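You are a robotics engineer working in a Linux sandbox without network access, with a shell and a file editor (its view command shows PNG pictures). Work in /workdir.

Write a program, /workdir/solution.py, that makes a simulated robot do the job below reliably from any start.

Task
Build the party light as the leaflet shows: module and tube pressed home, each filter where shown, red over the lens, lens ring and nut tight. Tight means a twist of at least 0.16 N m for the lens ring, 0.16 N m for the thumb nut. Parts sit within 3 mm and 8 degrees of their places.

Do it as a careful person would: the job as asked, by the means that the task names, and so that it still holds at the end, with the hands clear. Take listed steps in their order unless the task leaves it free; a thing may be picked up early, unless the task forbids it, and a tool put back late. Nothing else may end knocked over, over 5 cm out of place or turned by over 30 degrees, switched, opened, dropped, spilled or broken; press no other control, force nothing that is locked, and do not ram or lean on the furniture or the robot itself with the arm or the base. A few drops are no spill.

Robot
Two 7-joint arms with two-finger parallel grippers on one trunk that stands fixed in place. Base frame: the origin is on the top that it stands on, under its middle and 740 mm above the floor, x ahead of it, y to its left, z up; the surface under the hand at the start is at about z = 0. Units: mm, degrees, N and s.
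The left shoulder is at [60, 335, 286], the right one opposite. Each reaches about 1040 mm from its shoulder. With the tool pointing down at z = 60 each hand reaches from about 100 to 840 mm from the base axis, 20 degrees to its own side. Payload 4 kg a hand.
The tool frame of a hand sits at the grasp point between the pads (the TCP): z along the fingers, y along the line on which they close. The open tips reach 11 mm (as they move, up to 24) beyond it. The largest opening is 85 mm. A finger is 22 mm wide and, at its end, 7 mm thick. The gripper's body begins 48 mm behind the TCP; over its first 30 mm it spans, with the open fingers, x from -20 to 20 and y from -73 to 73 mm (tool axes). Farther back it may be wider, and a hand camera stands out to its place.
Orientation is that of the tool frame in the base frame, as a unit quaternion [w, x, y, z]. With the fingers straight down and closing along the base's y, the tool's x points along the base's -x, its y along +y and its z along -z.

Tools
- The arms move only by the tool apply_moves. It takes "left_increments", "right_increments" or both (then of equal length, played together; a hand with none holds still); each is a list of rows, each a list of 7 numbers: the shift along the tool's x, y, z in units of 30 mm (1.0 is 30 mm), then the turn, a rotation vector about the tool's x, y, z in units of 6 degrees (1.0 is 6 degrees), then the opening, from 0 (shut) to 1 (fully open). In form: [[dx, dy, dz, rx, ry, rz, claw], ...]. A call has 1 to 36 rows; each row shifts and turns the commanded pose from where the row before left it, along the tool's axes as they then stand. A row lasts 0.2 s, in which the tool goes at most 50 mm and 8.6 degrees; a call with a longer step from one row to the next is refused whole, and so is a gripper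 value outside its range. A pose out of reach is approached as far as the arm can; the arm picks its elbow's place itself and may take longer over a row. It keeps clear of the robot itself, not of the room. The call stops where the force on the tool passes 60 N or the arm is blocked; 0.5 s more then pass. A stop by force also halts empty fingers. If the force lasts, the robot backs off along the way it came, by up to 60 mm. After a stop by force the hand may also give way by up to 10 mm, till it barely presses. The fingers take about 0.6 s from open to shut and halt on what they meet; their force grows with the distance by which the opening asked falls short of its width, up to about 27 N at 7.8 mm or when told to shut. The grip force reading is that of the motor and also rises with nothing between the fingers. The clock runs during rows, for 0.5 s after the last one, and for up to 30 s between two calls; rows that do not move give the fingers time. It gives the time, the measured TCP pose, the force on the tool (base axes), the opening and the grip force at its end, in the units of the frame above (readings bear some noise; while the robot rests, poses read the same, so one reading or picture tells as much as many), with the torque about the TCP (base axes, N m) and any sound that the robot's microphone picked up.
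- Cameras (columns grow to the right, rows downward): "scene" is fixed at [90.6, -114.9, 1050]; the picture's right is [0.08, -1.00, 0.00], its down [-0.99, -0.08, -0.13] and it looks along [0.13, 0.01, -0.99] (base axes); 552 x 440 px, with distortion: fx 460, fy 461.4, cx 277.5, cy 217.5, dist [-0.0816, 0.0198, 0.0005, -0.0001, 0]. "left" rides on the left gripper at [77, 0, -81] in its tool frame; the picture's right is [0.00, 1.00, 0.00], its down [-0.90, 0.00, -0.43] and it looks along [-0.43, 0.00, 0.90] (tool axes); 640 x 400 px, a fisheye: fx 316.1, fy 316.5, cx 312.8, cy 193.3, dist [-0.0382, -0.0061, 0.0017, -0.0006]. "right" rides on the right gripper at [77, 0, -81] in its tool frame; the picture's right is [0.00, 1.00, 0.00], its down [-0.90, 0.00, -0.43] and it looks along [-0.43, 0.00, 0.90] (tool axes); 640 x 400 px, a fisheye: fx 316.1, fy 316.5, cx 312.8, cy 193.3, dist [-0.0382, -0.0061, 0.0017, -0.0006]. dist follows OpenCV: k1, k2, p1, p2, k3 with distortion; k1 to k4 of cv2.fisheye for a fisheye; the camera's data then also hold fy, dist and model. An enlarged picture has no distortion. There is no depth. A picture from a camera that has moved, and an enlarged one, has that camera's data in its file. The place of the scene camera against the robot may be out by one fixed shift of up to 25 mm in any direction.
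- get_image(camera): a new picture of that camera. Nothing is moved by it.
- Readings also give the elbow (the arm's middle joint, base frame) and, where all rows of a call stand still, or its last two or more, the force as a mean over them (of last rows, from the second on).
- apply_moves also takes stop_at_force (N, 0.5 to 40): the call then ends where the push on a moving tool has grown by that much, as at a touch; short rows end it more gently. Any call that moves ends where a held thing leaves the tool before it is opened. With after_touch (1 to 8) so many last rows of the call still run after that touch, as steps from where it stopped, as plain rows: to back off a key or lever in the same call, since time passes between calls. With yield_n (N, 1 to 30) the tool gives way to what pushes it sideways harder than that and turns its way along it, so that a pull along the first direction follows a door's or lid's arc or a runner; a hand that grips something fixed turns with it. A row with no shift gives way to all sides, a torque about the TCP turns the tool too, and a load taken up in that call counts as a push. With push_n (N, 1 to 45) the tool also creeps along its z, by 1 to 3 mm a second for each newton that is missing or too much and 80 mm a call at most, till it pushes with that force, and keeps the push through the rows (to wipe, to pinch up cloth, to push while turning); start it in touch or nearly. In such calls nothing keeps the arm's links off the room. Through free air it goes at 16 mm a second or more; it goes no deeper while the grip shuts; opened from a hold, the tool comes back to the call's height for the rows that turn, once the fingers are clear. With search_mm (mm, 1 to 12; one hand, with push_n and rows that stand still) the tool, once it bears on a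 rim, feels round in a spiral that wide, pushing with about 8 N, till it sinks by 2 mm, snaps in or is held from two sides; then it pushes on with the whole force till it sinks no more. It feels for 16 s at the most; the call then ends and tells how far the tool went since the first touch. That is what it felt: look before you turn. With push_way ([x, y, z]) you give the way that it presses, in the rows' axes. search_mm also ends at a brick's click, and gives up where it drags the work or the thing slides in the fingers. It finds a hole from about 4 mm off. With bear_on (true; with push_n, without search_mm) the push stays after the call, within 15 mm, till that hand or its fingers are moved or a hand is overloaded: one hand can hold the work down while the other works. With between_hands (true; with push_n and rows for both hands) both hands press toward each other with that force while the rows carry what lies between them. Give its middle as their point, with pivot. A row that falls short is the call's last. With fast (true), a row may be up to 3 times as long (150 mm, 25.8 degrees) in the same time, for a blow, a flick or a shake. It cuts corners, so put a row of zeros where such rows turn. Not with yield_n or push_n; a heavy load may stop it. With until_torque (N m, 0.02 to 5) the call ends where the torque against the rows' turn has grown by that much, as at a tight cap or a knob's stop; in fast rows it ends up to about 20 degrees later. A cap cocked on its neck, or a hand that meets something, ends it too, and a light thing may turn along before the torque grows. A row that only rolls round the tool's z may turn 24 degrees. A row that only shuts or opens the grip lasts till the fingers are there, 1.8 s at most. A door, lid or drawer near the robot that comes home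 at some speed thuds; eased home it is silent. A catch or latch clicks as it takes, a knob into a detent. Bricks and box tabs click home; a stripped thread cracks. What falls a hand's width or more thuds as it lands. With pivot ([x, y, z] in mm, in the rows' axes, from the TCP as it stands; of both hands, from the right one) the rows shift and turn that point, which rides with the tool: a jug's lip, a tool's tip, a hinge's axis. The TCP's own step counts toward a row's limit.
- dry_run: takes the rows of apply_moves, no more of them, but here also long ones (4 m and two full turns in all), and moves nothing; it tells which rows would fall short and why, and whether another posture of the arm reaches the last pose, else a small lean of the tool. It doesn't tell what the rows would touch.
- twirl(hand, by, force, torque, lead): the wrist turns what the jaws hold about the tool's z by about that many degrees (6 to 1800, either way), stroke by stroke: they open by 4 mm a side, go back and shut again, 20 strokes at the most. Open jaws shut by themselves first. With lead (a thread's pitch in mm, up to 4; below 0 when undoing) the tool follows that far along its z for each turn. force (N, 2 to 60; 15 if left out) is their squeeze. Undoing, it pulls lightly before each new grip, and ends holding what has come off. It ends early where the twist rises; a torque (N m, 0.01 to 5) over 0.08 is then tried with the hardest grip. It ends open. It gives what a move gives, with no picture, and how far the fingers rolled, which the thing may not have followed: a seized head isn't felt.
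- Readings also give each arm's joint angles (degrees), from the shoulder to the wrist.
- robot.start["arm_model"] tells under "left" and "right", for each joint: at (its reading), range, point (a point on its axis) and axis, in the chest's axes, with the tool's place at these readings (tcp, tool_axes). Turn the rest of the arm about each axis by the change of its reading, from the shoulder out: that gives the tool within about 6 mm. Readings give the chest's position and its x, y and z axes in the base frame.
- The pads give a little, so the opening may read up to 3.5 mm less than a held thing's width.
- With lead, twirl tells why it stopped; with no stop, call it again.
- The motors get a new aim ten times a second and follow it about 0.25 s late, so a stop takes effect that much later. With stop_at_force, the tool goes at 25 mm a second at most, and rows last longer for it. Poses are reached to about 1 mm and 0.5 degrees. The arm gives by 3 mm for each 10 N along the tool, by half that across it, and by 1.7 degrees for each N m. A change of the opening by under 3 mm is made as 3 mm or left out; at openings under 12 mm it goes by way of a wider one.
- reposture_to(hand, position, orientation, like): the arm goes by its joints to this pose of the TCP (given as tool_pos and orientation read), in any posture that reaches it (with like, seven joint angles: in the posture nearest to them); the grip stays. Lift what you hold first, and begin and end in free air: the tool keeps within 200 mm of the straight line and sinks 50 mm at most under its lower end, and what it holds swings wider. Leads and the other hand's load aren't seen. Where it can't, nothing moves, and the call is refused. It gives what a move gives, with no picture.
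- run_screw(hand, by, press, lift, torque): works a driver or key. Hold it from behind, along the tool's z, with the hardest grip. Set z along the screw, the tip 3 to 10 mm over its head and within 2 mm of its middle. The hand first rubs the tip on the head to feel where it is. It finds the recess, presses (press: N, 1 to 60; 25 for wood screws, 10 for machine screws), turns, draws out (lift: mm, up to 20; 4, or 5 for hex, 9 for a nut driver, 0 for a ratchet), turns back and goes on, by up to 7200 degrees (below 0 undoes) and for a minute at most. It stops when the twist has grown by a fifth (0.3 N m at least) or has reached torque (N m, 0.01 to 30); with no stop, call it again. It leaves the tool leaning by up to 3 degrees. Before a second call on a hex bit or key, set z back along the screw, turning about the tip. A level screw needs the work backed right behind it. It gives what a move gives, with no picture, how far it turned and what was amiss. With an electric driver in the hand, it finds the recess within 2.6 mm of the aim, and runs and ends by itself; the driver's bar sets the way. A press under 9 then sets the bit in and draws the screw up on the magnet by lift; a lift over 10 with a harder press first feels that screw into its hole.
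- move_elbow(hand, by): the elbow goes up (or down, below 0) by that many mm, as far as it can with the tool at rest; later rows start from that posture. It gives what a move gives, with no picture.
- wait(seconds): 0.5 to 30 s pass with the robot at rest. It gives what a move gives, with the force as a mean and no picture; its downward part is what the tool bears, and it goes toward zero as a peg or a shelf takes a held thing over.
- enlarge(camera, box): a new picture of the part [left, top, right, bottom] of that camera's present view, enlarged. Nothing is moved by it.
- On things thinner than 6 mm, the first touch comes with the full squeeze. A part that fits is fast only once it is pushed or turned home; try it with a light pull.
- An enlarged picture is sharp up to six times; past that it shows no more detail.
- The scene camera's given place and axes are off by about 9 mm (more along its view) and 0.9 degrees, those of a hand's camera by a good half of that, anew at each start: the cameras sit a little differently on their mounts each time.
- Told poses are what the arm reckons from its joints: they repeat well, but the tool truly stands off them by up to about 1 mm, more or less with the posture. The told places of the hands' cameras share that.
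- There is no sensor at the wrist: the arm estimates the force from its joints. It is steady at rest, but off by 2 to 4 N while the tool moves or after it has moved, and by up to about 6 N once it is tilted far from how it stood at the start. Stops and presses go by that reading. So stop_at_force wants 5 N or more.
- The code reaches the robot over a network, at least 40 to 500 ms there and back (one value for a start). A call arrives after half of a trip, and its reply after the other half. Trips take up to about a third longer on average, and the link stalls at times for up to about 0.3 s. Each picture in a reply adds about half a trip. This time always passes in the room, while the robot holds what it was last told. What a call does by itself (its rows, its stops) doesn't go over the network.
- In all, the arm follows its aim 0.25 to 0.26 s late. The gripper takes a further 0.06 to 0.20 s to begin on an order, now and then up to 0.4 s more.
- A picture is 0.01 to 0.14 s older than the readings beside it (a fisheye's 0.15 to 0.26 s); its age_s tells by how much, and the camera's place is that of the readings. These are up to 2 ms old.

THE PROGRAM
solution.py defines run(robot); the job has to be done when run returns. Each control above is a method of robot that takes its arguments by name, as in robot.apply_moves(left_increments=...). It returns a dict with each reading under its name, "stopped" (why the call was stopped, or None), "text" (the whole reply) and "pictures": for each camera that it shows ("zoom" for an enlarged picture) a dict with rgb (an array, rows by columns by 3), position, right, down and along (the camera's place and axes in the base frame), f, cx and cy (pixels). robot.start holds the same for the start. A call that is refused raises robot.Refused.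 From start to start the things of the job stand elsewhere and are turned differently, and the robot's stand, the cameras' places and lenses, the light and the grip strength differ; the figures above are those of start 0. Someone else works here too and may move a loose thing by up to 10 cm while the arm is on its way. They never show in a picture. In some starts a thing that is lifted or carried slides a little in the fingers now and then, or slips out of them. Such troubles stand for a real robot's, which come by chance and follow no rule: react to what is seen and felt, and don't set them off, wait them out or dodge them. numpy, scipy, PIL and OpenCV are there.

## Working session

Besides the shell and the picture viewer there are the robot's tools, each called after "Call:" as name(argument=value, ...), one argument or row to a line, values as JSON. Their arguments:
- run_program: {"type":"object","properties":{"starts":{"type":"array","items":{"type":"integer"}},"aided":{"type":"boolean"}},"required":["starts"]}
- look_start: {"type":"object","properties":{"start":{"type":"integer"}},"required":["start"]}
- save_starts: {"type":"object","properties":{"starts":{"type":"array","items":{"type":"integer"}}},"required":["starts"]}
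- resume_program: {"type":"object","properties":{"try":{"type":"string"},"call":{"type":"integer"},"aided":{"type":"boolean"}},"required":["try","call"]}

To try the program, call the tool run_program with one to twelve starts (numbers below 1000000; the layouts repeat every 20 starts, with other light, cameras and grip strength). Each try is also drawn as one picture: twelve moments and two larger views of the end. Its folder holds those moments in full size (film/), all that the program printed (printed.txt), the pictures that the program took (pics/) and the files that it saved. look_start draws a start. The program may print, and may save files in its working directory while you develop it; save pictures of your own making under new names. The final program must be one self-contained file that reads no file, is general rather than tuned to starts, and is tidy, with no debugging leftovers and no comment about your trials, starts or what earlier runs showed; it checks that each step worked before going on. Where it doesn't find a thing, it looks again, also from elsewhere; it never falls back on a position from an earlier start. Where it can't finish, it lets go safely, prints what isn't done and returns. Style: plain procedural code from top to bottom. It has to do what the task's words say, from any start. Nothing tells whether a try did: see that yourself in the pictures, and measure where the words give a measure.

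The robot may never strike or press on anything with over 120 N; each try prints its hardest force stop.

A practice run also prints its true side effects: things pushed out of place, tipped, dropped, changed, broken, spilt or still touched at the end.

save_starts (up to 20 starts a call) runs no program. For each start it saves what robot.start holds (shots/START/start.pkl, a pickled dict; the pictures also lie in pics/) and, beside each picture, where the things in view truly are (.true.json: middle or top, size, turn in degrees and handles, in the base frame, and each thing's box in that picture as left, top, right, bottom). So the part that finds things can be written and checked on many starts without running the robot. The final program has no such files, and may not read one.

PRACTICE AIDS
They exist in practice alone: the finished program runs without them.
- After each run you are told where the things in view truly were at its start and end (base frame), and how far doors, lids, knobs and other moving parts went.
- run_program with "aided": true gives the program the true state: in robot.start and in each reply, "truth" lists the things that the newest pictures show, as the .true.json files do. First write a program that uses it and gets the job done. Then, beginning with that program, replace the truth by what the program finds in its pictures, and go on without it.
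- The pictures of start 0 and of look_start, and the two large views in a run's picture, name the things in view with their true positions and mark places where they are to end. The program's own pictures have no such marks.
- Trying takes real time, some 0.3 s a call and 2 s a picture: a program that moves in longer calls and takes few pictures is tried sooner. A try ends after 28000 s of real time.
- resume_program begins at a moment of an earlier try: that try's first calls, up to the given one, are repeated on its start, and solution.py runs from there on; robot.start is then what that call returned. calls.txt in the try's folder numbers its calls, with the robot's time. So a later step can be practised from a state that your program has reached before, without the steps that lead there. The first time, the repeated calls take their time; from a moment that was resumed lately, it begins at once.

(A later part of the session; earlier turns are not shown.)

```bash
cd /workdir; ls; wc src/*; cat src/a_head.py
```

```text
__pycache__
dev
pics
runs
shots
solution.py
src
start0
  201  1242  7919 src/a_head.py
  146   781  6621 src/b_move.py
  182  1170  9025 src/c_see.py
   84   531  4143 src/d_find.py
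  147   850  6943 src/e_scan.py
  157   946  7122 src/f_plan.py
  279  1333 11241 src/g_act.py
 1196  6853 53014 total
"""Builds the party light: module, tube, lens ring, wheel, four filters, thumb nut.

The hand cameras find each part by its colours and then fit its edges. A part is
measured on the table, again in the fingers and again when it has been let go.
Lengths are in mm and angles in degrees. A tool pose is (x, y, z, yaw, pitch):
yaw is the heading of the camera's side, and pitch leans the fingers that way.
The pose of a thing is a 4 x 4 matrix with its origin at the foot of its axis.
"""
import re
from operator import itemgetter
from types import SimpleNamespace

import cv2
import numpy as np
from scipy.ndimage import distance_transform_edt
from scipy.spatial.transform import Rotation

UP = np.array([0.0, 0.0, 1.0])
SIDE = {"left": 1, "right": -1}
OTHER = {"left": "right", "right": "left"}
UPPER_ARM, FOREARM, WRIST = 420.8, 314.4, 309.5
LOW, HIGH = 190, 350

# A shape is (solids, hollows). Each of them is a drum (x, y, radius, foot, top)
# or a box (x, y, half length, half width, foot, top).
SPOKES = [(50, 0), (0, 50), (-50, 0), (0, -50)]
FILTER = ([(0, 0, 13, 0, 6), (0, 0, 15.6, 6, 17)], [(0, 0, 11.7, 14.8, 17)])
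SHAPES = {
    "housing": (
        [(38, 0, 79.2, 59.4, 0, 40), (0, 0, 16.45, 40, 50.7), (50, 0, 12.75, 40, 46.4),
         (50, 0, 6.95, 46.4, 97.4), (50, 0, 4, 4, 97.4, 111.7), (50, 0, 2.9, 111.7, 132)]
        + [(38 + x, y, 2.4, 40, 40) for x in (71, -71) for y in (51, -51)],
        [(0, 0, 7.2, 41, 50.7)],
    ),
    "module": ([(0, 0, 7, 0, 9), (0, 0, 11.4, 9, 27)], []),
    "tube": ([(0, 0, 20, 0, 34.1), (0, 0, 17.7, 34.1, 42)], [(0, 0, 15.5, 0, 42)]),
    "ring": ([(0, 0, 21.75, 0, 16)], [(0, 0, 15, 14, 16)]),
    "wheel": (
        [(0, 0, 71.7, 0, 6), (0, 0, 12.25, 6, 24)],
        [(x, y, 13.6, 0, 6) for x, y in SPOKES] + [(0, 0, 4.4, 4.4, 0, 24)],
    ),
    "red": FILTER, "yellow": FILTER, "blue": FILTER, "green": FILTER,
    "nut": ([(0, 0, 14.05, 0, 16)], [(0, 0, 3.5, 0, 16)]),
}

state = SimpleNamespace()


class Trouble(Exception):
    """A step did not go as planned."""


# ---------------------------------------------------------------- geometry

def frame(place=(0, 0, 0), turn=(0, 0, 0)):
    pose = np.eye(4)
    pose[:3, :3] = Rotation.from_rotvec(np.radians(turn)).as_matrix()
    pose[:3, 3] = place
    return pose


def carried(pose, points):
    return points @ pose[:3, :3].T + pose[:3, 3]


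def local(pose, points):
    return (points - pose[:3, 3]) @ pose[:3, :3]


def heading(vector):
    return np.degrees(np.arctan2(vector[..., 1], vector[..., 0]))


def wrapped(angle):
    return (angle + 180) % 360 - 180


def length(vector):
    return np.linalg.norm(vector, axis=-1)


def circle(radius, count):
    angle = np.linspace(0, 2 * np.pi, count, endpoint=False)
    return radius * np.c_[np.cos(angle), np.sin(angle), 0 * angle]


def gap_to_solid(solid, points):
    x, y, z = points[..., 0] - solid[0], points[..., 1] - solid[1], points[..., 2]
    if len(solid) == 5:
        sideways = np.hypot(x, y) - solid[2]
    else:
        sideways = np.maximum(abs(x) - solid[2], abs(y) - solid[3])
    return np.maximum(sideways, np.maximum(solid[-2] - z, z - solid[-1]))


def body(name):
    """The shape of a thing with its hollows filled."""
    return SHAPES[name][0], []


def gap_to(shape, pose, points):
    """How far points are from a shape; below zero inside it."""
    points = local(pose, points)
    gap = np.min([gap_to_solid(solid, points) for solid in shape[0]], axis=0)
    for *outline, foot, top in shape[1]:
        gap = np.maximum(gap, -gap_to_solid((*outline, foot - 0.3, top + 0.3), points))
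    return gap


# ---------------------------------------------------------------- the arms

def tool_axes(poses):
    yaw, pitch = np.radians(poses[..., 3]), np.radians(poses[..., 4])
    c, s, cp, sp = np.cos(yaw), np.sin(yaw), np.cos(pitch), np.sin(pitch)
    rows = [[c * cp, s, c * sp], [s * cp, -c, s * sp], [sp, 0 * c, -cp]]
    return np.stack([np.stack(row, -1) for row in rows], -2)


def tool_frame(pose):
    result = frame(pose[:3])
    result[:3, :3] = tool_axes(np.asarray(pose, float))
    return result


def raised(pose, by):
    return pose + np.array([0, 0, by, 0, 0])


def tips(width):
    """How far the finger tips reach beyond the TCP at this opening."""
    return -32.6 + np.sqrt(57.15 ** 2 - (width / 2 - 4.9) ** 2)


def shoulder(hand):
    return np.array([60.0, 330.0 * SIDE[hand], 286.0])


def posture(hand, poses):
    """The joint angles that reach these poses with the elbow up."""
    axes = tool_axes(poses)
    along = axes[..., 2]
    reach = poses[..., :3] - WRIST * along - shoulder(hand)
    span, swing = length(reach), np.radians(heading(reach))

    def corner(a, b, opposite):
        return np.arccos(np.clip((a * a + b * b - opposite ** 2) / (2 * a * b), -1, 1))

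    def about(axis, a, b):
        return np.arctan2(np.sum(np.cross(a, b) * axis, -1), np.sum(a * b, -1))

    bend = np.pi - corner(UPPER_ARM, FOREARM, span)
    lean = np.arccos(reach[..., 2] / span) - corner(UPPER_ARM, span, FOREARM)
    outward = np.stack([np.cos(swing), np.sin(swing), 0 * swing], -1)
    fore = outward * np.sin(lean + bend)[..., None] + UP * np.cos(lean + bend)[..., None]
    hinge = np.cross(fore, along)
    side = SIDE[hand]
    joints = [-side * swing, lean, 0 * lean, bend, side * about(fore, np.cross(UP, outward), hinge),
              np.arccos(np.clip(np.sum(fore * along, -1), -1, 1)),
              side * about(along, hinge, -axes[..., 1])]
    return np.degrees(np.stack(joints, -1))


def arm_chain(hand, joints):
    """Shoulder, elbow, wrist and TCP for rows of joint angles, and the tool's axes."""
    rolls = joints[:, ::2] * SIDE[hand] * [-1, 1, 1, 1] + [0, 0, 0, 180]
    turn, places = Rotation.identity(), [shoulder(hand) + 0 * joints[:, :3]]
    for i, link in enumerate((UPPER_ARM, FOREARM, WRIST)):
        turn = turn * Rotation.from_euler("ZY", np.c_[rolls[:, i], joints[:, 2 * i + 1]], degrees=True)
        places.append(places[-1] + turn.apply(link * UP))
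    return np.stack(places, 1), (turn * Rotation.from_rotvec(rolls[:, 3:] * UP, degrees=True)).as_matrix()


def joint_room(joints):
    """Degrees left to the nearest end of the joints' useful ranges."""
    low = np.array([-150, -110, -90, 22, -125, -90, -169])
    high = np.array([150, 110, 90, 141, 125, 112, 169])
    return np.minimum(joints - low, high - joints).min(-1)


def arm_balls(hand, joints, width, load=()):
    """Balls that cover load, hand and forearm: their middles, radii, and a weight for each one's gap."""
    half, end = width / 2, tips(width)
    pairs = [(7.5, half + 3.6, end - 3.6, 3.6, 3), (5.5, half + 6, end - 14, 6, 3),
             (5, half + 7, end - 28, 7, 2), (8, half + 9, end - 44, 9, 2), (4, half + 24, end - 52, 10, 1),
             (0, 18, -68, 22, 1), (0, 52, -70, 22, 1)]
    balls = [(i * x, j * y, z, r, w) for x, y, z, r, w in pairs for i in {1, -1 if x else 1} for j in (1, -1)]
    balls += [(x, j * y, z, r, 1) for x, y, z, r in [(81, 10, -98, 24), (57, 22, -150, 34)] for j in (1, -1)]
    balls += [(-40, 0, -102, 26, 1)] + [(0, 0, -z, 46, 1) for z in range(110, 311, 40)]
    balls = np.array(balls + [(*point, 0, 1) for point in load], float)
    places, axes = arm_chain(hand, joints)
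    middles = places[:, 3:] + balls[:, :3] @ axes.transpose(0, 2, 1)
    forearm = places[:, 2:3] + np.linspace(0.2, 1, 5)[:, None] * (places[:, 1:2] - places[:, 2:3])
    return np.concatenate([middles, forearm], 1), np.r_[balls[:, 3], [55] * 5], np.r_[balls[:, 4], [1] * 5]


def fingers(width):
    """The two fingers as a shape in the tool frame, a little larger than they are."""
    half, end = width / 2, tips(width)
    steps = [(4, 11.5, 4.3, end - 39, end + 0.5), (11, 12, 6, end - 45, end - 5),
             (17, 15, 17, end - 90, end - 30)]
    return [(0, j * (half + y), hx, hy, low, high) for y, hx, hy, low, high in steps for j in (1, -1)], []
```

```bash
cd /workdir; cat src/b_move.py
```

```text
# ---------------------------------------------------------------- room and routes

def obstacles():
    stand = [(0, 0, 52, 0, 90), (-10, 0, 86, 28, 80, 103), (-88, 0, 102, 30, 0, 450)]
    stand += [(*shoulder(hand)[:2], 55, 0, 345) for hand in SIDE]
    easel, wall = [(70, 0, 70, 222, 0, 315)], [(705, 0, 500, 2000, -100, 2000)]
    return [((stand, []), np.eye(4)), ((easel, []), state.leaflet @ frame(turn=(0, 30, 0))),
            ((wall, []), state.leaflet)] + [(body(name), pose) for name, pose in [*state.things.items(), *state.coming]]


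def room_at(points):
    gaps = [gap_to(shape, pose, points) for shape, pose in obstacles()]
    gaps += [np.maximum(on_map(spread, points), points[..., 2] - top) for spread, top in state.clutter]
    return np.min(gaps, axis=0)


def clearance(hand, joints, width, load=()):
    """The least gap, for each posture, between the arm with its load and all that is known to be about."""
    middles, radii, weights = arm_balls(hand, joints, width, load)
    chain = arm_chain(OTHER[hand], posture(OTHER[hand], state.parking[OTHER[hand]])[None])[0][0]
    spine = np.concatenate([np.linspace(a, b, 6) for a, b in zip(chain, chain[1:])])
    other_arm = (length(middles[:, :, None] - spine) - np.repeat([65, 65, 95], 6)).min(-1)
    table = middles[..., 2] + 5 * (weights - 1)
    return ((np.min([table, room_at(middles), other_arm], axis=0) - radii) * weights).min(-1)


def between(a, b, step=45, turn=8):
    b = np.r_[b[:3], a[3] + wrapped(b[3] - a[3]), b[4]]
    count = int(np.ceil(max(length(b[:3] - a[:3]) / step, length(b[3:] - a[3:]) / turn, 1)))
    return list(np.linspace(a, b, count + 1)[1:])


def crossing_height(hand, goal):
    """The lowest height at which the arm can swing over to a pose, or None."""
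    start, width = state.aim[hand], state.opening[hand] or state.read[hand + "_width"]
    load = carried(state.held.pose, contour(state.held.name)[::8]) if state.held else ()
    floor = max(start[2], goal[2], LOW)
    for height in [floor] + [z for z in range(LOW, 461, 40) if z > floor]:
        ends = posture(hand, np.array([raised(pose, height - pose[2]) for pose in (start, goal)]))
        gaps = clearance(hand, np.linspace(*ends, 40), width, load)
        if ends[:, 3].min() > 15 and gaps.min() > np.clip(gaps[[0, -1]].min() - 3, 0, 20):
            return height
    return None


# ---------------------------------------------------------------- moving

def note(reply):
    state.read.update({key: value for key, value in reply.items() if key != "pictures"})
    state.sounds += re.findall("snap|pop", " ".join(re.findall("heard.*", reply["text"])))
    return reply


def measured_frame(hand):
    w, x, y, z = state.read[hand + "_orientation"]
    pose = frame(state.read[hand + "_tool_pos"])
    pose[:3, :3] = Rotation.from_quat([x, y, z, w]).as_matrix()
    return pose


def measured(hand):
    pose = measured_frame(hand)
    yaw = heading(pose[:3, 1]) + 90
    return np.r_[pose[:3, 3], yaw, np.degrees(np.arctan2(pose[2, 0], -pose[2, 2]))]


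def play(hand, path, rest=0, **options):
    """Runs through the poses, one a row. Tells whether a touch that was asked for ended it."""
    frames = [tool_frame(pose) for pose in [state.aim[hand], *path]]
    steps = [np.linalg.inv(a) @ b for a, b in zip(frames, frames[1:])] + [np.eye(4)] * rest
    rows = [[*step[:3, 3] / 30, *Rotation.from_matrix(step[:3, :3]).as_rotvec(degrees=True) / 6,
             state.opening[hand] / 85] for step in steps]
    if len(path):
        state.aim[hand] = np.array(path[-1])
    for first in range(0, len(rows), 36):
        part = np.round(rows[first:first + 36], 7).tolist()
        reply = note(state.robot.apply_moves(**{hand + "_increments": part}, **options))
        if "as much as was asked" in (reply["stopped"] or ""):
            state.aim[hand][2] = measured(hand)[2]
            return True
        if reply["stopped"] or "out of reach" in reply["text"]:
            state.aim[hand] = measured(hand)
            raise Trouble(f"the {hand} arm stopped: {reply['stopped'] or 'out of reach'}")
    return False


def go(hand, goal, rest=0, step=45, **options):
    return play(hand, between(state.aim[hand], goal, step), rest, **options)


def roll(hand, by, height):
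    """Takes an upright hand to a height and there turns it about its own axis."""
    start = raised(state.aim[hand], height - state.aim[hand][2])
    play(hand, [start + [0, 0, 0, turn, 0] for turn in np.linspace(0, by, int(np.ceil(abs(by) / 22)) + 1)])


def swing(hand, goal):
    """Goes to a pose by the joints, which also puts the elbow up."""
    start, end = np.array(state.read[hand + "_joint angles"]), posture(hand, goal)
    legs = int(max(abs(end - start)[[0, 4, 5]]) // 80) + 1
    for joints in np.linspace(start, end, legs + 1)[1:]:
        places, axes = arm_chain(hand, joints[None])
        x, y, z, w = Rotation.from_matrix(axes[0]).as_quat().tolist()
        try:
            reply = note(state.robot.reposture_to(hand=hand, position=places[0, 3].tolist(),
                                                  orientation=[w, x, y, z], like=joints.tolist()))
        except state.robot.Refused as error:
            reply = {"stopped": str(error)}
        if reply["stopped"]:
            state.aim[hand] = measured(hand)
            raise Trouble(f"the {hand} arm stopped: {reply['stopped']}")
    state.aim[hand] = np.array(goal)


def travel(hand, goal, rest=2):
    """Straight up, over, and straight down, with the other arm parked."""
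    if not state.parked[OTHER[hand]]:
        park(OTHER[hand])
    height = crossing_height(hand, goal)
    if height is None:
        raise Trouble(f"no clear way for the {hand} arm")
    state.parked[hand] = False
    if height > state.aim[hand][2] + 1:
        go(hand, raised(state.aim[hand], height - state.aim[hand][2]))
    swing(hand, raised(goal, height - goal[2]))
    go(hand, goal, rest)


def set_opening(hand, width):
    state.opening[hand] = width
    play(hand, [], rest=1)
    return state.read[hand + "_width"]


def park(hand):
    """Takes an arm out of the way, to its own side."""
    for angle in sorted(range(-60, 141, 10), key=lambda angle: abs(angle - 88)):
        yaw = SIDE[hand] * angle
        place = np.r_[carried(frame(shoulder(hand), (0, 0, yaw)), np.array([300, 0, 0]))[:2], HIGH, yaw, 0]
        if clearance(hand, posture(hand, place[None]), 85)[0] > 40 and crossing_height(hand, place):
            travel(hand, place, rest=0)
            state.parking[hand], state.parked[hand] = place, True
            return
    raise Trouble(f"no place to park the {hand} arm")
```

```bash
cd /workdir; cat src/g_act.py
```

```text
# ---------------------------------------------------------------- handling parts

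def look(hand, name, pose):
    return close_view(hand, carried(pose, 1.15 * contour(name)))


def find(name):
    """Looks for a thing from above where it last was, and then from farther and farther away."""
    last = state.last[name][:2, 3]
    survey([name], [last, *sorted(LOOKOUTS, key=lambda spot: length(spot - last))])


def lose(name, pose, why):
    state.things.pop(name, None)
    state.last[name] = pose
    return Trouble(f"the {name} {why}")


def is_held(hand, name):
    return abs(state.read[hand + "_width"] - PARTS[name].width) < 3.5


def pick(name, hand, grip, pose):
    """Measures a part from just above, grips it and lifts it."""
    width, believed = PARTS[name].width, state.things[name]
    set_opening(hand, width + SPARE)
    travel(hand, raised(pose, 70))
    seen, quality = fit_in_place(look(hand, name, believed), name, believed)
    if quality < 0.55:
        raise lose(name, believed, "is not where it was")
    state.things[name] = seen
    planned, pose = pose, nearest_yaw(tool_poses(grip, seen), pose[3])
    if length(pose[:3] - planned[:3]) > 8:
        raise Trouble(f"the {name} has moved")
    pitch = np.radians(pose[4])
    pose[2] = max(pose[2], 2 + tips(width) * np.cos(pitch) + 11 * abs(np.sin(pitch)))
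    go(hand, raised(pose, 50))
    if go(hand, pose, rest=2, step=5, stop_at_force=8):
        raise lose(name, seen, "or something near it is in the fingers' way")
    set_opening(hand, 0)
    if not is_held(hand, name):
        raise lose(name, seen, "was missed")
    state.held = SimpleNamespace(name=name, hand=hand, pose=np.linalg.inv(measured_frame(hand)) @ state.things.pop(name))
    state.held.pose[1, 3] = 0
    go(hand, hover(pose), step=20)


def measure_grip():
    """Finds how the part sits in the fingers."""
    held = state.held
    if not is_held(held.hand, held.name):
        raise Trouble(f"the {held.name} has left the fingers")
    view = look(held.hand, held.name, measured_frame(held.hand) @ held.pose)
    shape, pose, axes = SHAPES[held.name], view.tool @ held.pose, view.tool[:3, :3]
    spin, hidden = 3 if held.name == "wheel" else 0, [(fingers(view.width), view.tool)]
    pose, quality = fit(view, shape, pose, (2, 0.5, 0, 0, 2, spin), 4, hidden, axes)
    slid, better = fit(view, shape, pose, (5, 0.5, 5, 0, 10, spin), 12, hidden, axes)
    if better > quality + 0.1:
        pose, quality = slid, better
    if quality < 0.4:
        raise Trouble(f"cannot see how the {held.name} is held")
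    held.pose = np.linalg.inv(view.tool) @ pose


def measure_base(hand, name):
    """Measures the housing or the mounted wheel, and moves what is mounted on it along."""
    believed = state.things[name]
    pose, quality = fit_in_place(look(hand, name, believed), name, believed, reach=6)
    if quality < 0.45:
        raise Trouble(f"the {name} is not where it was")
    for other in [name, *state.done[state.done.index(name) + 1:]]:
        state.things[other] = pose @ np.linalg.inv(believed) @ state.things[other]


def carry_to(goal):
    """Brings the held part over a goal."""
    cost, pose = plan_placing(goal)
    if cost == np.inf:
        raise Trouble(f"cannot put the {state.held.name} there with this grip")
    travel(state.held.hand, hover(pose), rest=3)
    measure_grip()


def pose_for(goal):
    """The tool pose, near the present one, that puts the held part at a goal."""
    return nearest_yaw(tool_poses(state.held.pose, goal), state.aim[state.held.hand][3])


def foot_height():
    return (measured_frame(state.held.hand) @ state.held.pose)[2, 3]


def release(pose):
    """Opens the fingers and draws them up."""
    hand, name = state.held.hand, state.held.name
    state.held, state.things[name] = None, pose
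    set_opening(hand, PARTS[name].width + SPARE - 3)
    go(hand, hover(state.aim[hand]), rest=2, step=15)


def put_down():
    """Sets the held part on a free spot of the table."""
    hand, station = state.held.hand, way_station(state.held.name)
    state.space[length((GRID - station[:3, 3])[..., :2]) < 50] = 0
    carry_to(station)
    pose = pose_for(station)
    go(hand, hover(pose))
    go(hand, raised(pose, 40), step=20)
    if go(hand, raised(pose, 6), step=5, stop_at_force=8) and foot_height() > station[2, 3] + 5:
        raise Trouble("something is in the way")
    go(hand, raised(pose, -1), step=1.5, stop_at_force=6)
    release(station)


def seat(name):
    """Lowers the held part into its place; where it meets the rim, tries a little to each side."""
    hand, spec = state.held.hand, PARTS[name]
    pose, clear = pose_for(rest_of(name)), spec.rim - spec.rest + 4
    if name == "tube":
        state.sounds.clear()
    go(hand, hover(pose))
    if go(hand, raised(pose, clear), step=10, stop_at_force=8):
        raise Trouble(f"something is in the way of the {name}")
    for count, shift in enumerate([np.zeros(3), *circle(1.1, 6), *circle(2.2, 9)]):
        attempt = pose + [*shift, (0, 2, -2)[count % 3] * (name == "wheel"), 0]
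        go(hand, raised(attempt, state.aim[hand][2] - pose[2]), rest=1)
        go(hand, raised(attempt, -2 if spec.push < 10 else -20), rest=2, step=1.5, stop_at_force=spec.push)
        if not is_held(hand, name):
            raise Trouble(f"the {name} has left the fingers")
        L('   seat', name, count, 'foot %.1f' % foot_height(), state.read[hand + '_wrist_force'])
        if foot_height() < spec.rest + 1.8:
            return
        go(hand, raised(state.aim[hand], 4))
    raise Trouble(f"the {name} does not go in")


def check(hand, name, goal, tolerance):
    """Looks whether a part that has been let go sits where it should."""
    view = look(hand, name, goal)
    hidden, spin = blockers(view, name), 3 if name == "wheel" else 0
    pose, quality = max((fit(view, SHAPES[name], frame(z * UP) @ goal, (1, 1, 2, 0, 0, spin), 3, hidden)
                         for z in (0, 3, 6, 9)), key=QUALITY)
    L('   check', name, local(goal, pose[:3, 3]), 'q %.2f' % quality)
    if quality < 0.45:
        raise lose(name, goal, "is not at its place")
    state.things[name] = pose if name == "wheel" else goal
    if length(pose[:3, 3] - goal[:3, 3]) > tolerance:
        state.things[name] = pose
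        raise Trouble(f"the {name} is not home")


def take(name, direct=True):
    """Picks a part up for its place or, where one grip will not do, for another spot on the table."""
    if name not in state.things:
        find(name)
    cost, *plan = plan_move(name, state.things[name], rest_of(name))
    if cost == np.inf or not direct:
        cost, *plan = plan_move(name, state.things[name], way_station(name))
    pick(name, *plan)


def shift(name):
    if not state.held:
        take(name, direct=False)
    put_down()


def mount(name):
    """Gets a part into a grip that suits its place, and puts it there."""
    if state.held and state.setbacks % 3 == 2:
        put_down()
    for _ in range(3):
        if not state.held:
            take(name)
        if plan_placing(rest_of(name))[0] < np.inf:
            break
        put_down()
    else:
        raise Trouble(f"found no grip for the {name}")
    hand = state.held.hand
    carry_to(rest_of(name))
    measure_base(hand, PARTS[name].base)
    seat(name)
    release(rest_of(name))
    check(hand, name, rest_of(name), 3)


def twist(hand):
    return state.read[hand + "_moment"][2]


def straddle(name):
    """Lowers open fingers round a part on its axis. Gives the hand, its pose and how far it can turn."""
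    hand, start, sweep = screwing_range(name)
    set_opening(hand, PARTS[name].width + 9)
    travel(hand, hover(start))
    measure_base(hand, PARTS[name].base)
    start = nearest_yaw(tool_poses(grip_for(name, 0), seat_of(name) @ frame(1 * UP)), start[3])
    go(hand, raised(start, 45), step=20)
    if go(hand, start, rest=1, step=5, stop_at_force=8):
        raise Trouble(f"something is in the way of the {name}")
    return hand, start, sweep


def tighten(name):
    """Turns a part clockwise, stroke by stroke, until the twist is high at the end of one and all through the next.

    The ring is borne down on, since it would otherwise lever the tube out of its seat.
    """
    hand, start, sweep = straddle(name)
    idle, high, depth = [twist(hand)], 0, 8 if name == "ring" else 3
    for _ in range(int(1800 if name == "ring" else 3400) // sweep + 2):
        set_opening(hand, 0)
        if not is_held(hand, name):
            raise lose(name, seat_of(name), "was missed")
        if name == "ring" and state.sounds[-1:] != ["snap"]:
            state.sounds.clear()
            go(hand, raised(start, -20), step=1.5, stop_at_force=28)
        confirming, high, stroke = high > 0, 0, 0
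        while stroke < sweep and high < 2 + confirming:
            step = min(12 if high or confirming and not stroke else 60, sweep - stroke)
            roll(hand, -step, start[2] - depth)
            stroke += step
            high = high + 1 if twist(hand) - np.median(idle) > 0.24 else 0
            confirming &= high > 0
            L('   twist', stroke, '%.2f' % (twist(hand) - np.median(idle)), state.read[hand + '_wrist_force'], state.read[hand + '_tool_pos'], state.read[hand + '_width'])
        roll(hand, 0, start[2] - 3)
        set_opening(hand, PARTS[name].width + 9)
        if confirming and high == 3 and (state.sounds[-1:] != ["pop"] or name == "nut"):
            go(hand, hover(state.aim[hand]), rest=2, step=15)
            return check(hand, name, seat_of(name), 2.5)
        roll(hand, stroke, start[2])
        idle.append(twist(hand))
    raise Trouble(f"the {name} does not get tight")


def back_off():
    """After a setback: opens fingers that hold nothing, and lifts the hands."""
    for hand in SIDE:
        held = state.held if state.held and state.held.hand == hand else None
        if held and not is_held(hand, held.name):
            state.last[held.name], state.held, held = measured_frame(hand), None, None
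        if not held and state.opening[hand] == 0:
            set_opening(hand, min(85, max(30, state.read[hand + "_width"] + 10)))
        if state.aim[hand][2] < LOW + 20:
            go(hand, hover(state.aim[hand]), step=15)


def persist(action, name):
    """Tries a step again after each setback, a limited number of times."""
    for state.setbacks in range(6):
        try:
            return action(name)
        except Trouble as trouble:
            print(f"{trouble}; trying again")
            back_off()
    raise Trouble(f"gave up on the {name}")


def run(robot):
    try:
        begin(robot)
        survey(list(SIGNS), LOOKOUTS, least=3)
        for name in PARTS:
            if name == "wheel":
                for other in filter(gets_shut_in, list(PARTS)[4:]):
                    persist(shift, other)
            persist(mount, name)
            if name in ("ring", "nut"):
                persist(tighten, name)
            state.done.append(name)
    except Trouble as trouble:
        print(f"{trouble}. Not done: {', '.join(name for name in PARTS if name not in state.done)}")
    for hand in SIDE:
        if not state.parked[hand]:
            park(hand)
    print("done", state.done)
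```

```bash
cd /workdir; cat src/c_see.py src/d_find.py
```

```text
# ---------------------------------------------------------------- pictures

CAMERA = frame((77, 0, -81), (0, -25.5, 0)) @ frame(turn=(0, 0, 90))


def project(view, points):
    x, y, z = np.moveaxis(local(view.camera, points), -1, 0)
    if view.dist is None:
        scale = 1 / np.maximum(z, 1e-3)
    else:
        off_axis = np.hypot(x, y) + 1e-9
        angle = np.minimum(np.arctan2(off_axis, z), 1.4)
        scale = angle * np.polyval([*view.dist[::-1], 1], angle ** 2) / off_axis
    return np.stack([x * scale, y * scale], -1) * view.focus + view.middle


def as_view(hand, picture):
    """A picture together with its lens and the camera's place."""
    tool = measured_frame(hand)
    return SimpleNamespace(
        hand=hand, tool=tool, camera=tool @ state.mount[hand], width=state.read[hand + "_width"],
        image=picture["rgb"].astype(np.float32), dist=picture.get("dist"),
        focus=np.array([picture["f"], picture.get("fy", picture["f"])]),
        middle=np.array([picture["cx"], picture["cy"]]))


def wide_view(hand):
    return as_view(hand, state.robot.get_image(camera=hand)["pictures"][hand])


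def close_view(hand, points):
    """An enlarged picture of the part of the view that holds these points."""
    pixels = project(as_view(hand, state.robot.start["pictures"][hand]), points)
    low, high = (np.clip(corner, 30, (610, 370)) for corner in (pixels.min(0), pixels.max(0)))
    middle, half = (low + high) / 2, max(high - low) / 2 + 30
    box = np.clip([*middle - half, *middle + half], 0, (640, 400, 640, 400)).astype(int)
    return as_view(hand, state.robot.enlarge(camera=hand, box=box.tolist())["pictures"]["zoom"])


def in_picture(view, pixels, margin=0):
    return ((pixels >= margin) & (pixels <= np.array(view.image.shape[1::-1]) - 1 - margin)).all(-1)


def sample(image, pixels):
    pixels = pixels.astype(np.float32)
    return cv2.remap(image, pixels[..., 0], pixels[..., 1], cv2.INTER_LINEAR)


def pixels_per_mm(view, point):
    return view.focus[0] / length(point - view.camera[:3, 3])


# ---------------------------------------------------------------- fitting edges

QUALITY = itemgetter(1)


def outline(shape, eye):
    """Points on the edges and flanks of a shape as seen from the eye, and the way each edge runs."""
    points, ways, lines = [], [], []
    for x, y, *half, foot, top in shape[0] + shape[1]:
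        middle = np.array([x, y, 0.0])
        if len(half) == 1:
            rim = circle(half[0], int(np.clip(4 * half[0], 12, 100)))
            points += [middle + rim + z * UP for z in {foot, top}]
            ways += [np.cross(UP, rim) / half[0]] * len({foot, top})
            spread = np.arccos(min(1, half[0] / length((eye - middle)[:2])))
            angles = np.radians(heading(eye - middle)) + np.array([spread, -spread])
            corners = middle + half[0] * np.c_[np.cos(angles), np.sin(angles), [0, 0]]
        else:
            corners = middle + np.array([(1, 1, 0), (-1, 1, 0), (-1, -1, 0), (1, -1, 0)]) * [*half, 0]
            lines += [(corners[i - 1] + z * UP, corners[i] + z * UP) for i in range(4) for z in (foot, top)]
        if top > foot + 1:
            lines += [(corner + foot * UP, corner + top * UP) for corner in corners]
    for a, b in lines:
        count = int(np.clip(length(b - a) / 1.5, 2, 30))
        points.append(np.linspace(a, b, count + 2)[1:-1])
        ways.append(np.tile((b - a) / length(b - a), (count, 1)))
    return np.concatenate(points), np.concatenate(ways)


def contour(name):
    return outline(SHAPES[name], np.full(3, 1000))[0]


def visible_edges(view, shape, pose, blockers):
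    eye = view.camera[:3, 3]
    points, ways = outline(shape, local(pose, eye))
    places = carried(pose, points)
    keep = (places[:, 2] > 0.8) & (gap_to(shape, pose, places) < 0.4) & in_picture(view, project(view, places), 6)
    points, ways, places = points[keep], ways[keep], places[keep]
    rays = (eye - places) / length(eye - places)[:, None]
    steps = np.minimum(np.linspace(0.7, 13, 70) ** 2, length(eye - places)[:, None] - 30)
    along = places[:, None] + rays[:, None] * steps[..., None]
    keep = np.all([gap_to(*body, along).min(1) > -0.1 for body in [(shape, pose), *blockers]], axis=0)
    return points[keep], ways[keep]


def edge_normals(view, pose, points, ways):
    pixels = project(view, carried(pose, points))
    run = project(view, carried(pose, points + 0.1 * ways)) - pixels
    return pixels, run[:, ::-1] * (1, -1) / (length(run)[:, None] + 1e-9)


def best_shift(view, pixels, normals, scale, reach):
    """The shift in the picture, within reach mm, that lays the edges on the most contrast."""
    shrink = min(1, 1.6 / scale)
    image = cv2.GaussianBlur(cv2.resize(view.image, None, fx=shrink, fy=shrink, interpolation=cv2.INTER_AREA),
                             (0, 0), 0.8)
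    slopes = np.stack(np.gradient(np.log(image + 20), axis=(1, 0)), -1)
    span = np.arange(-int(reach * scale * shrink), int(reach * scale * shrink) + 1)
    shifts = np.stack(np.meshgrid(span, span), -1).reshape(-1, 2)
    every = len(pixels) // 200 + 1
    spots = np.round((pixels[::every] + 0.5) * shrink - 0.5).astype(int) + shifts[:, None]
    spots = np.clip(spots, 0, np.array(image.shape[1::-1]) - 1)
    contrast = length(np.einsum("spcd,pd->spc", slopes[spots[..., 1], spots[..., 0]], normals[::every]))
    return shifts[np.argmax((contrast / (contrast + 0.06)).mean(1))] / shrink


def edge_offsets(image, pixels, normals, reach):
    """For each point, how far along its normal the picture's edge lies, and how strong that is."""
    steps = np.arange(-int(reach) - 3, int(reach) + 4)
    profile = sample(image, pixels[:, None] + normals[:, None] * steps[:, None])
    slope = length(profile[:, 2:] - profile[:, :-2])
    before, here, after = slope[:, :-2], slope[:, 1:-1], slope[:, 2:]
    strength = here / (profile[:, 2:-2].mean(-1) + 20) * (here > before) * (here >= after)
    best = np.argmax(strength / (strength + 0.15) * np.exp(-(steps[2:-2] / (reach + 0.5)) ** 2), 1)
    before, here, after, strength = (a[np.arange(len(best)), best] for a in (before, here, after, strength))
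    return steps[2:-2][best] + np.clip((after - before) / (4 * here - 2 * before - 2 * after + 1e-6), -1, 1), strength


def fit(view, shape, pose, freedom, reach, blockers=(), axes=None):
    """Moves a shape until its edges lie on those of the picture.

    freedom holds the likely size of the three shifts and three turns, along the given axes;
    zero keeps one fixed. Gives the pose and the share of the visible edges that were found.
    """
    axes = np.eye(3) if axes is None else axes
    freedom = np.array(freedom, float)
    scale = pixels_per_mm(view, pose[:3, 3])
    image = cv2.GaussianBlur(view.image, (0, 0), 1.0)

    def moved(change):
        result = frame(turn=axes @ (change * freedom)[3:]) @ pose
        result[:3, 3] = pose[:3, 3] + axes @ (change * freedom)[:3]
        return result

    change = np.zeros(6)
    for turn, slack in enumerate([None, 2.5, 2, 1.5, 1, 1, 0.6, 0.6, 0.4, 0.4, 0.4]):
        if turn in (0, 1, 5):
            points, ways = visible_edges(view, shape, moved(change), blockers)
            if len(points) < 15:
                return pose, 0
        pixels, normals = edge_normals(view, moved(change), points, ways)
        if slack is None:
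            offsets, weights = normals @ best_shift(view, pixels, normals, scale, reach), 1 / scale
        else:
            slack = max(slack * scale, 1.5)
            offsets, strength = edge_offsets(image, pixels, normals, slack)
            weights = strength / (strength + 0.1) / (1 + (2 * offsets / slack) ** 2) / slack
        slopes = np.stack([np.sum((project(view, carried(moved(change + 1e-3 * unit), points)) - pixels)
                                  * normals, 1) * 1e3 * weights for unit in np.eye(6)], 1)
        change += np.linalg.solve(slopes.T @ slopes + np.eye(6), slopes.T @ (offsets * weights) - change)
    return moved(change), np.mean((abs(offsets) < slack) & (strength > 0.05))


def calibrate(hand):
    """Finds how the camera sits on its hand from a picture of the open finger pads."""
    end, freedom = tips(85) + 0.4, (4, 4, 4, 0.5, 0.5, 0.5)
    pads = [(0, j * y, 11, half, end - 37.4, end) for j in (1, -1) for y, half in ((43.41, 0.75), (46.71, 2.55))], []
    view = close_view(hand, carried(measured_frame(hand), outline(pads, UP)[0]))
    pose, quality = max((fit(view, pads, frame(depth * view.camera[:3, 2]) @ view.tool, freedom, 15)
                         for depth in range(-20, 21, 2)), key=QUALITY)
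    for step in (3, 1.5, 1.5):
        shifts = [sign * step * way for sign in (1, -1) for way in (view.tool[:3, 2], view.camera[:3, 2])]
        pose, quality = max([(pose, quality)] + [fit(view, pads, frame(shift) @ pose, freedom, 0) for shift in shifts],
                            key=QUALITY)
    if quality > 0.7:
        state.mount[hand] = np.linalg.inv(pose) @ view.camera
    state.calibrated[hand] = quality > 0.7


# ---------------------------------------------------------------- colours and the table

CELL = 4
GRID = np.stack(np.meshgrid(np.arange(-300, 1000, CELL), np.arange(-1100, 1100, CELL), 0.0, indexing="ij"), -1)[:, :, 0]

# Hue, its tolerance, least and most saturation; grey is (0, 0) in the plane of log R/G and log B/G.
HUES = {"table": (-64, 28, 0.15, 0.44), "gold": (-75, 24, 0.46, 9), "red": (-8, 28, 0.3, 9),
        "green": (-137, 32, 0.22, 9), "blue": (115, 40, 0.22, 9), "grey": (0, 999, -1, 0.17)}


def tints(view):
    log = np.log(cv2.GaussianBlur(view.image, (0, 0), 2.5 if view.dist is None else 0.7) + 4)
    return np.dstack([log[..., 0] - log[..., 1], log[..., 2] - log[..., 1], log.mean(-1)])


def colours(view):
    """Masks of the picture for each colour, with the wooden table as the reference."""
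    tint = tints(view)
    if view.hand not in state.wood:
        state.wood[view.hand] = np.median(tint[(tint[..., 0] - tint[..., 1] > 0.3) & (tint[..., 2] > 3.9)], axis=0)
    tint += (0.12, -0.25, 0) - state.wood[view.hand]
    hue, saturation, light = heading(tint), length(tint[..., :2]), tint[..., 2]
    masks = {name: (abs(wrapped(hue - middle)) < width) & (saturation > least) & (saturation < most)
             for name, (middle, width, least, most) in HUES.items()}
    masks["table"] &= light > -1
    masks["dark"] = (saturation < 0.25) & (light < -0.2)
    masks["pale"] = masks["grey"] & (light > -0.45)
    return masks


def shows(view, mask, points):
    """Whether each point falls on the mask."""
    pixels = np.round(project(view, points)).astype(int)
    inside = in_picture(view, pixels)
    return inside & mask[pixels[..., 1] * inside, pixels[..., 0] * inside]


def on_map(values, points):
    cells = np.clip(np.round((points - GRID[0, 0])[..., :2] / CELL).astype(int), 0, np.array(values.shape) - 1)
    return values[cells[..., 0], cells[..., 1]]


def blobs(mask, across):
    """The mask without what is narrower than so many cells."""
    brush = cv2.getStructuringElement(cv2.MORPH_ELLIPSE, (across, across))
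    return cv2.morphologyEx(mask.astype(np.uint8), cv2.MORPH_OPEN, brush) > 0


def add_to_map(view):
    masks = colours(view)
    _, labels = cv2.connectedComponents(shows(view, blobs(masks["table"], 3), GRID).astype(np.uint8))
    bare = labels == np.argmax(np.bincount(labels.ravel(), minlength=2)[1:]) + 1
    slope = length(np.stack(np.gradient(cv2.GaussianBlur(tints(view)[..., 2], (0, 0), 0.8)), -1))
    plain = bare & shows(view, cv2.blur(slope, (3, 3)) < 0.035, GRID)
    state.space = np.maximum(state.space, CELL * distance_transform_edt(plain))
    state.bare |= bare
    state.paper |= shows(view, masks["pale"], GRID)


def map_clutter():
    """Whatever hides the table and is no part of the job, with a height that goes by its size and place."""
    for name, pose in state.things.items():
        state.bare |= gap_to(body(name), pose, GRID + 8 * UP) < 16
    depth, side, _ = np.moveaxis(local(state.leaflet, GRID), -1, 0)
    hidden = ~state.bare & ((depth < -15) | (abs(side) > 260))
    state.clutter = [(CELL * distance_transform_edt(~mask), top) for mask, top in
                     [(blobs(hidden, 3), 20), (blobs(hidden, 17), 60), (blobs(hidden & (depth > -15), 17), 280)]]


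def find_leaflet():
    """The pose of the easel's front edge: 420 mm of paper with bare table before it and at its sides."""
    evidence = np.where(state.bare, 1, -1 * state.paper).astype(np.float32)
    best = (1.7, None)
    for yaw in range(-90, 91):
        depth, side, _ = np.moveaxis(local(frame(GRID[64, 64], (0, 0, yaw)), GRID[:129, :129]), -1, 0)
        areas = [(1, (abs(depth + 10) < 10) & (abs(side) < 230)), (-1, (abs(depth - 30) < 30) & (abs(side) < 210)),
                 (0.5, (abs(depth - 15) < 15) & (abs(abs(side) - 225) < 15))]
        kernel = sum(weight * area / area.sum() for weight, area in areas).astype(np.float32)
        score = cv2.filter2D(evidence, -1, kernel, borderType=cv2.BORDER_CONSTANT)
        if score.max() > best[0]:
            best = score.max(), frame(GRID.reshape(-1, 3)[score.argmax()], (0, 0, yaw))
    return best[1]
```

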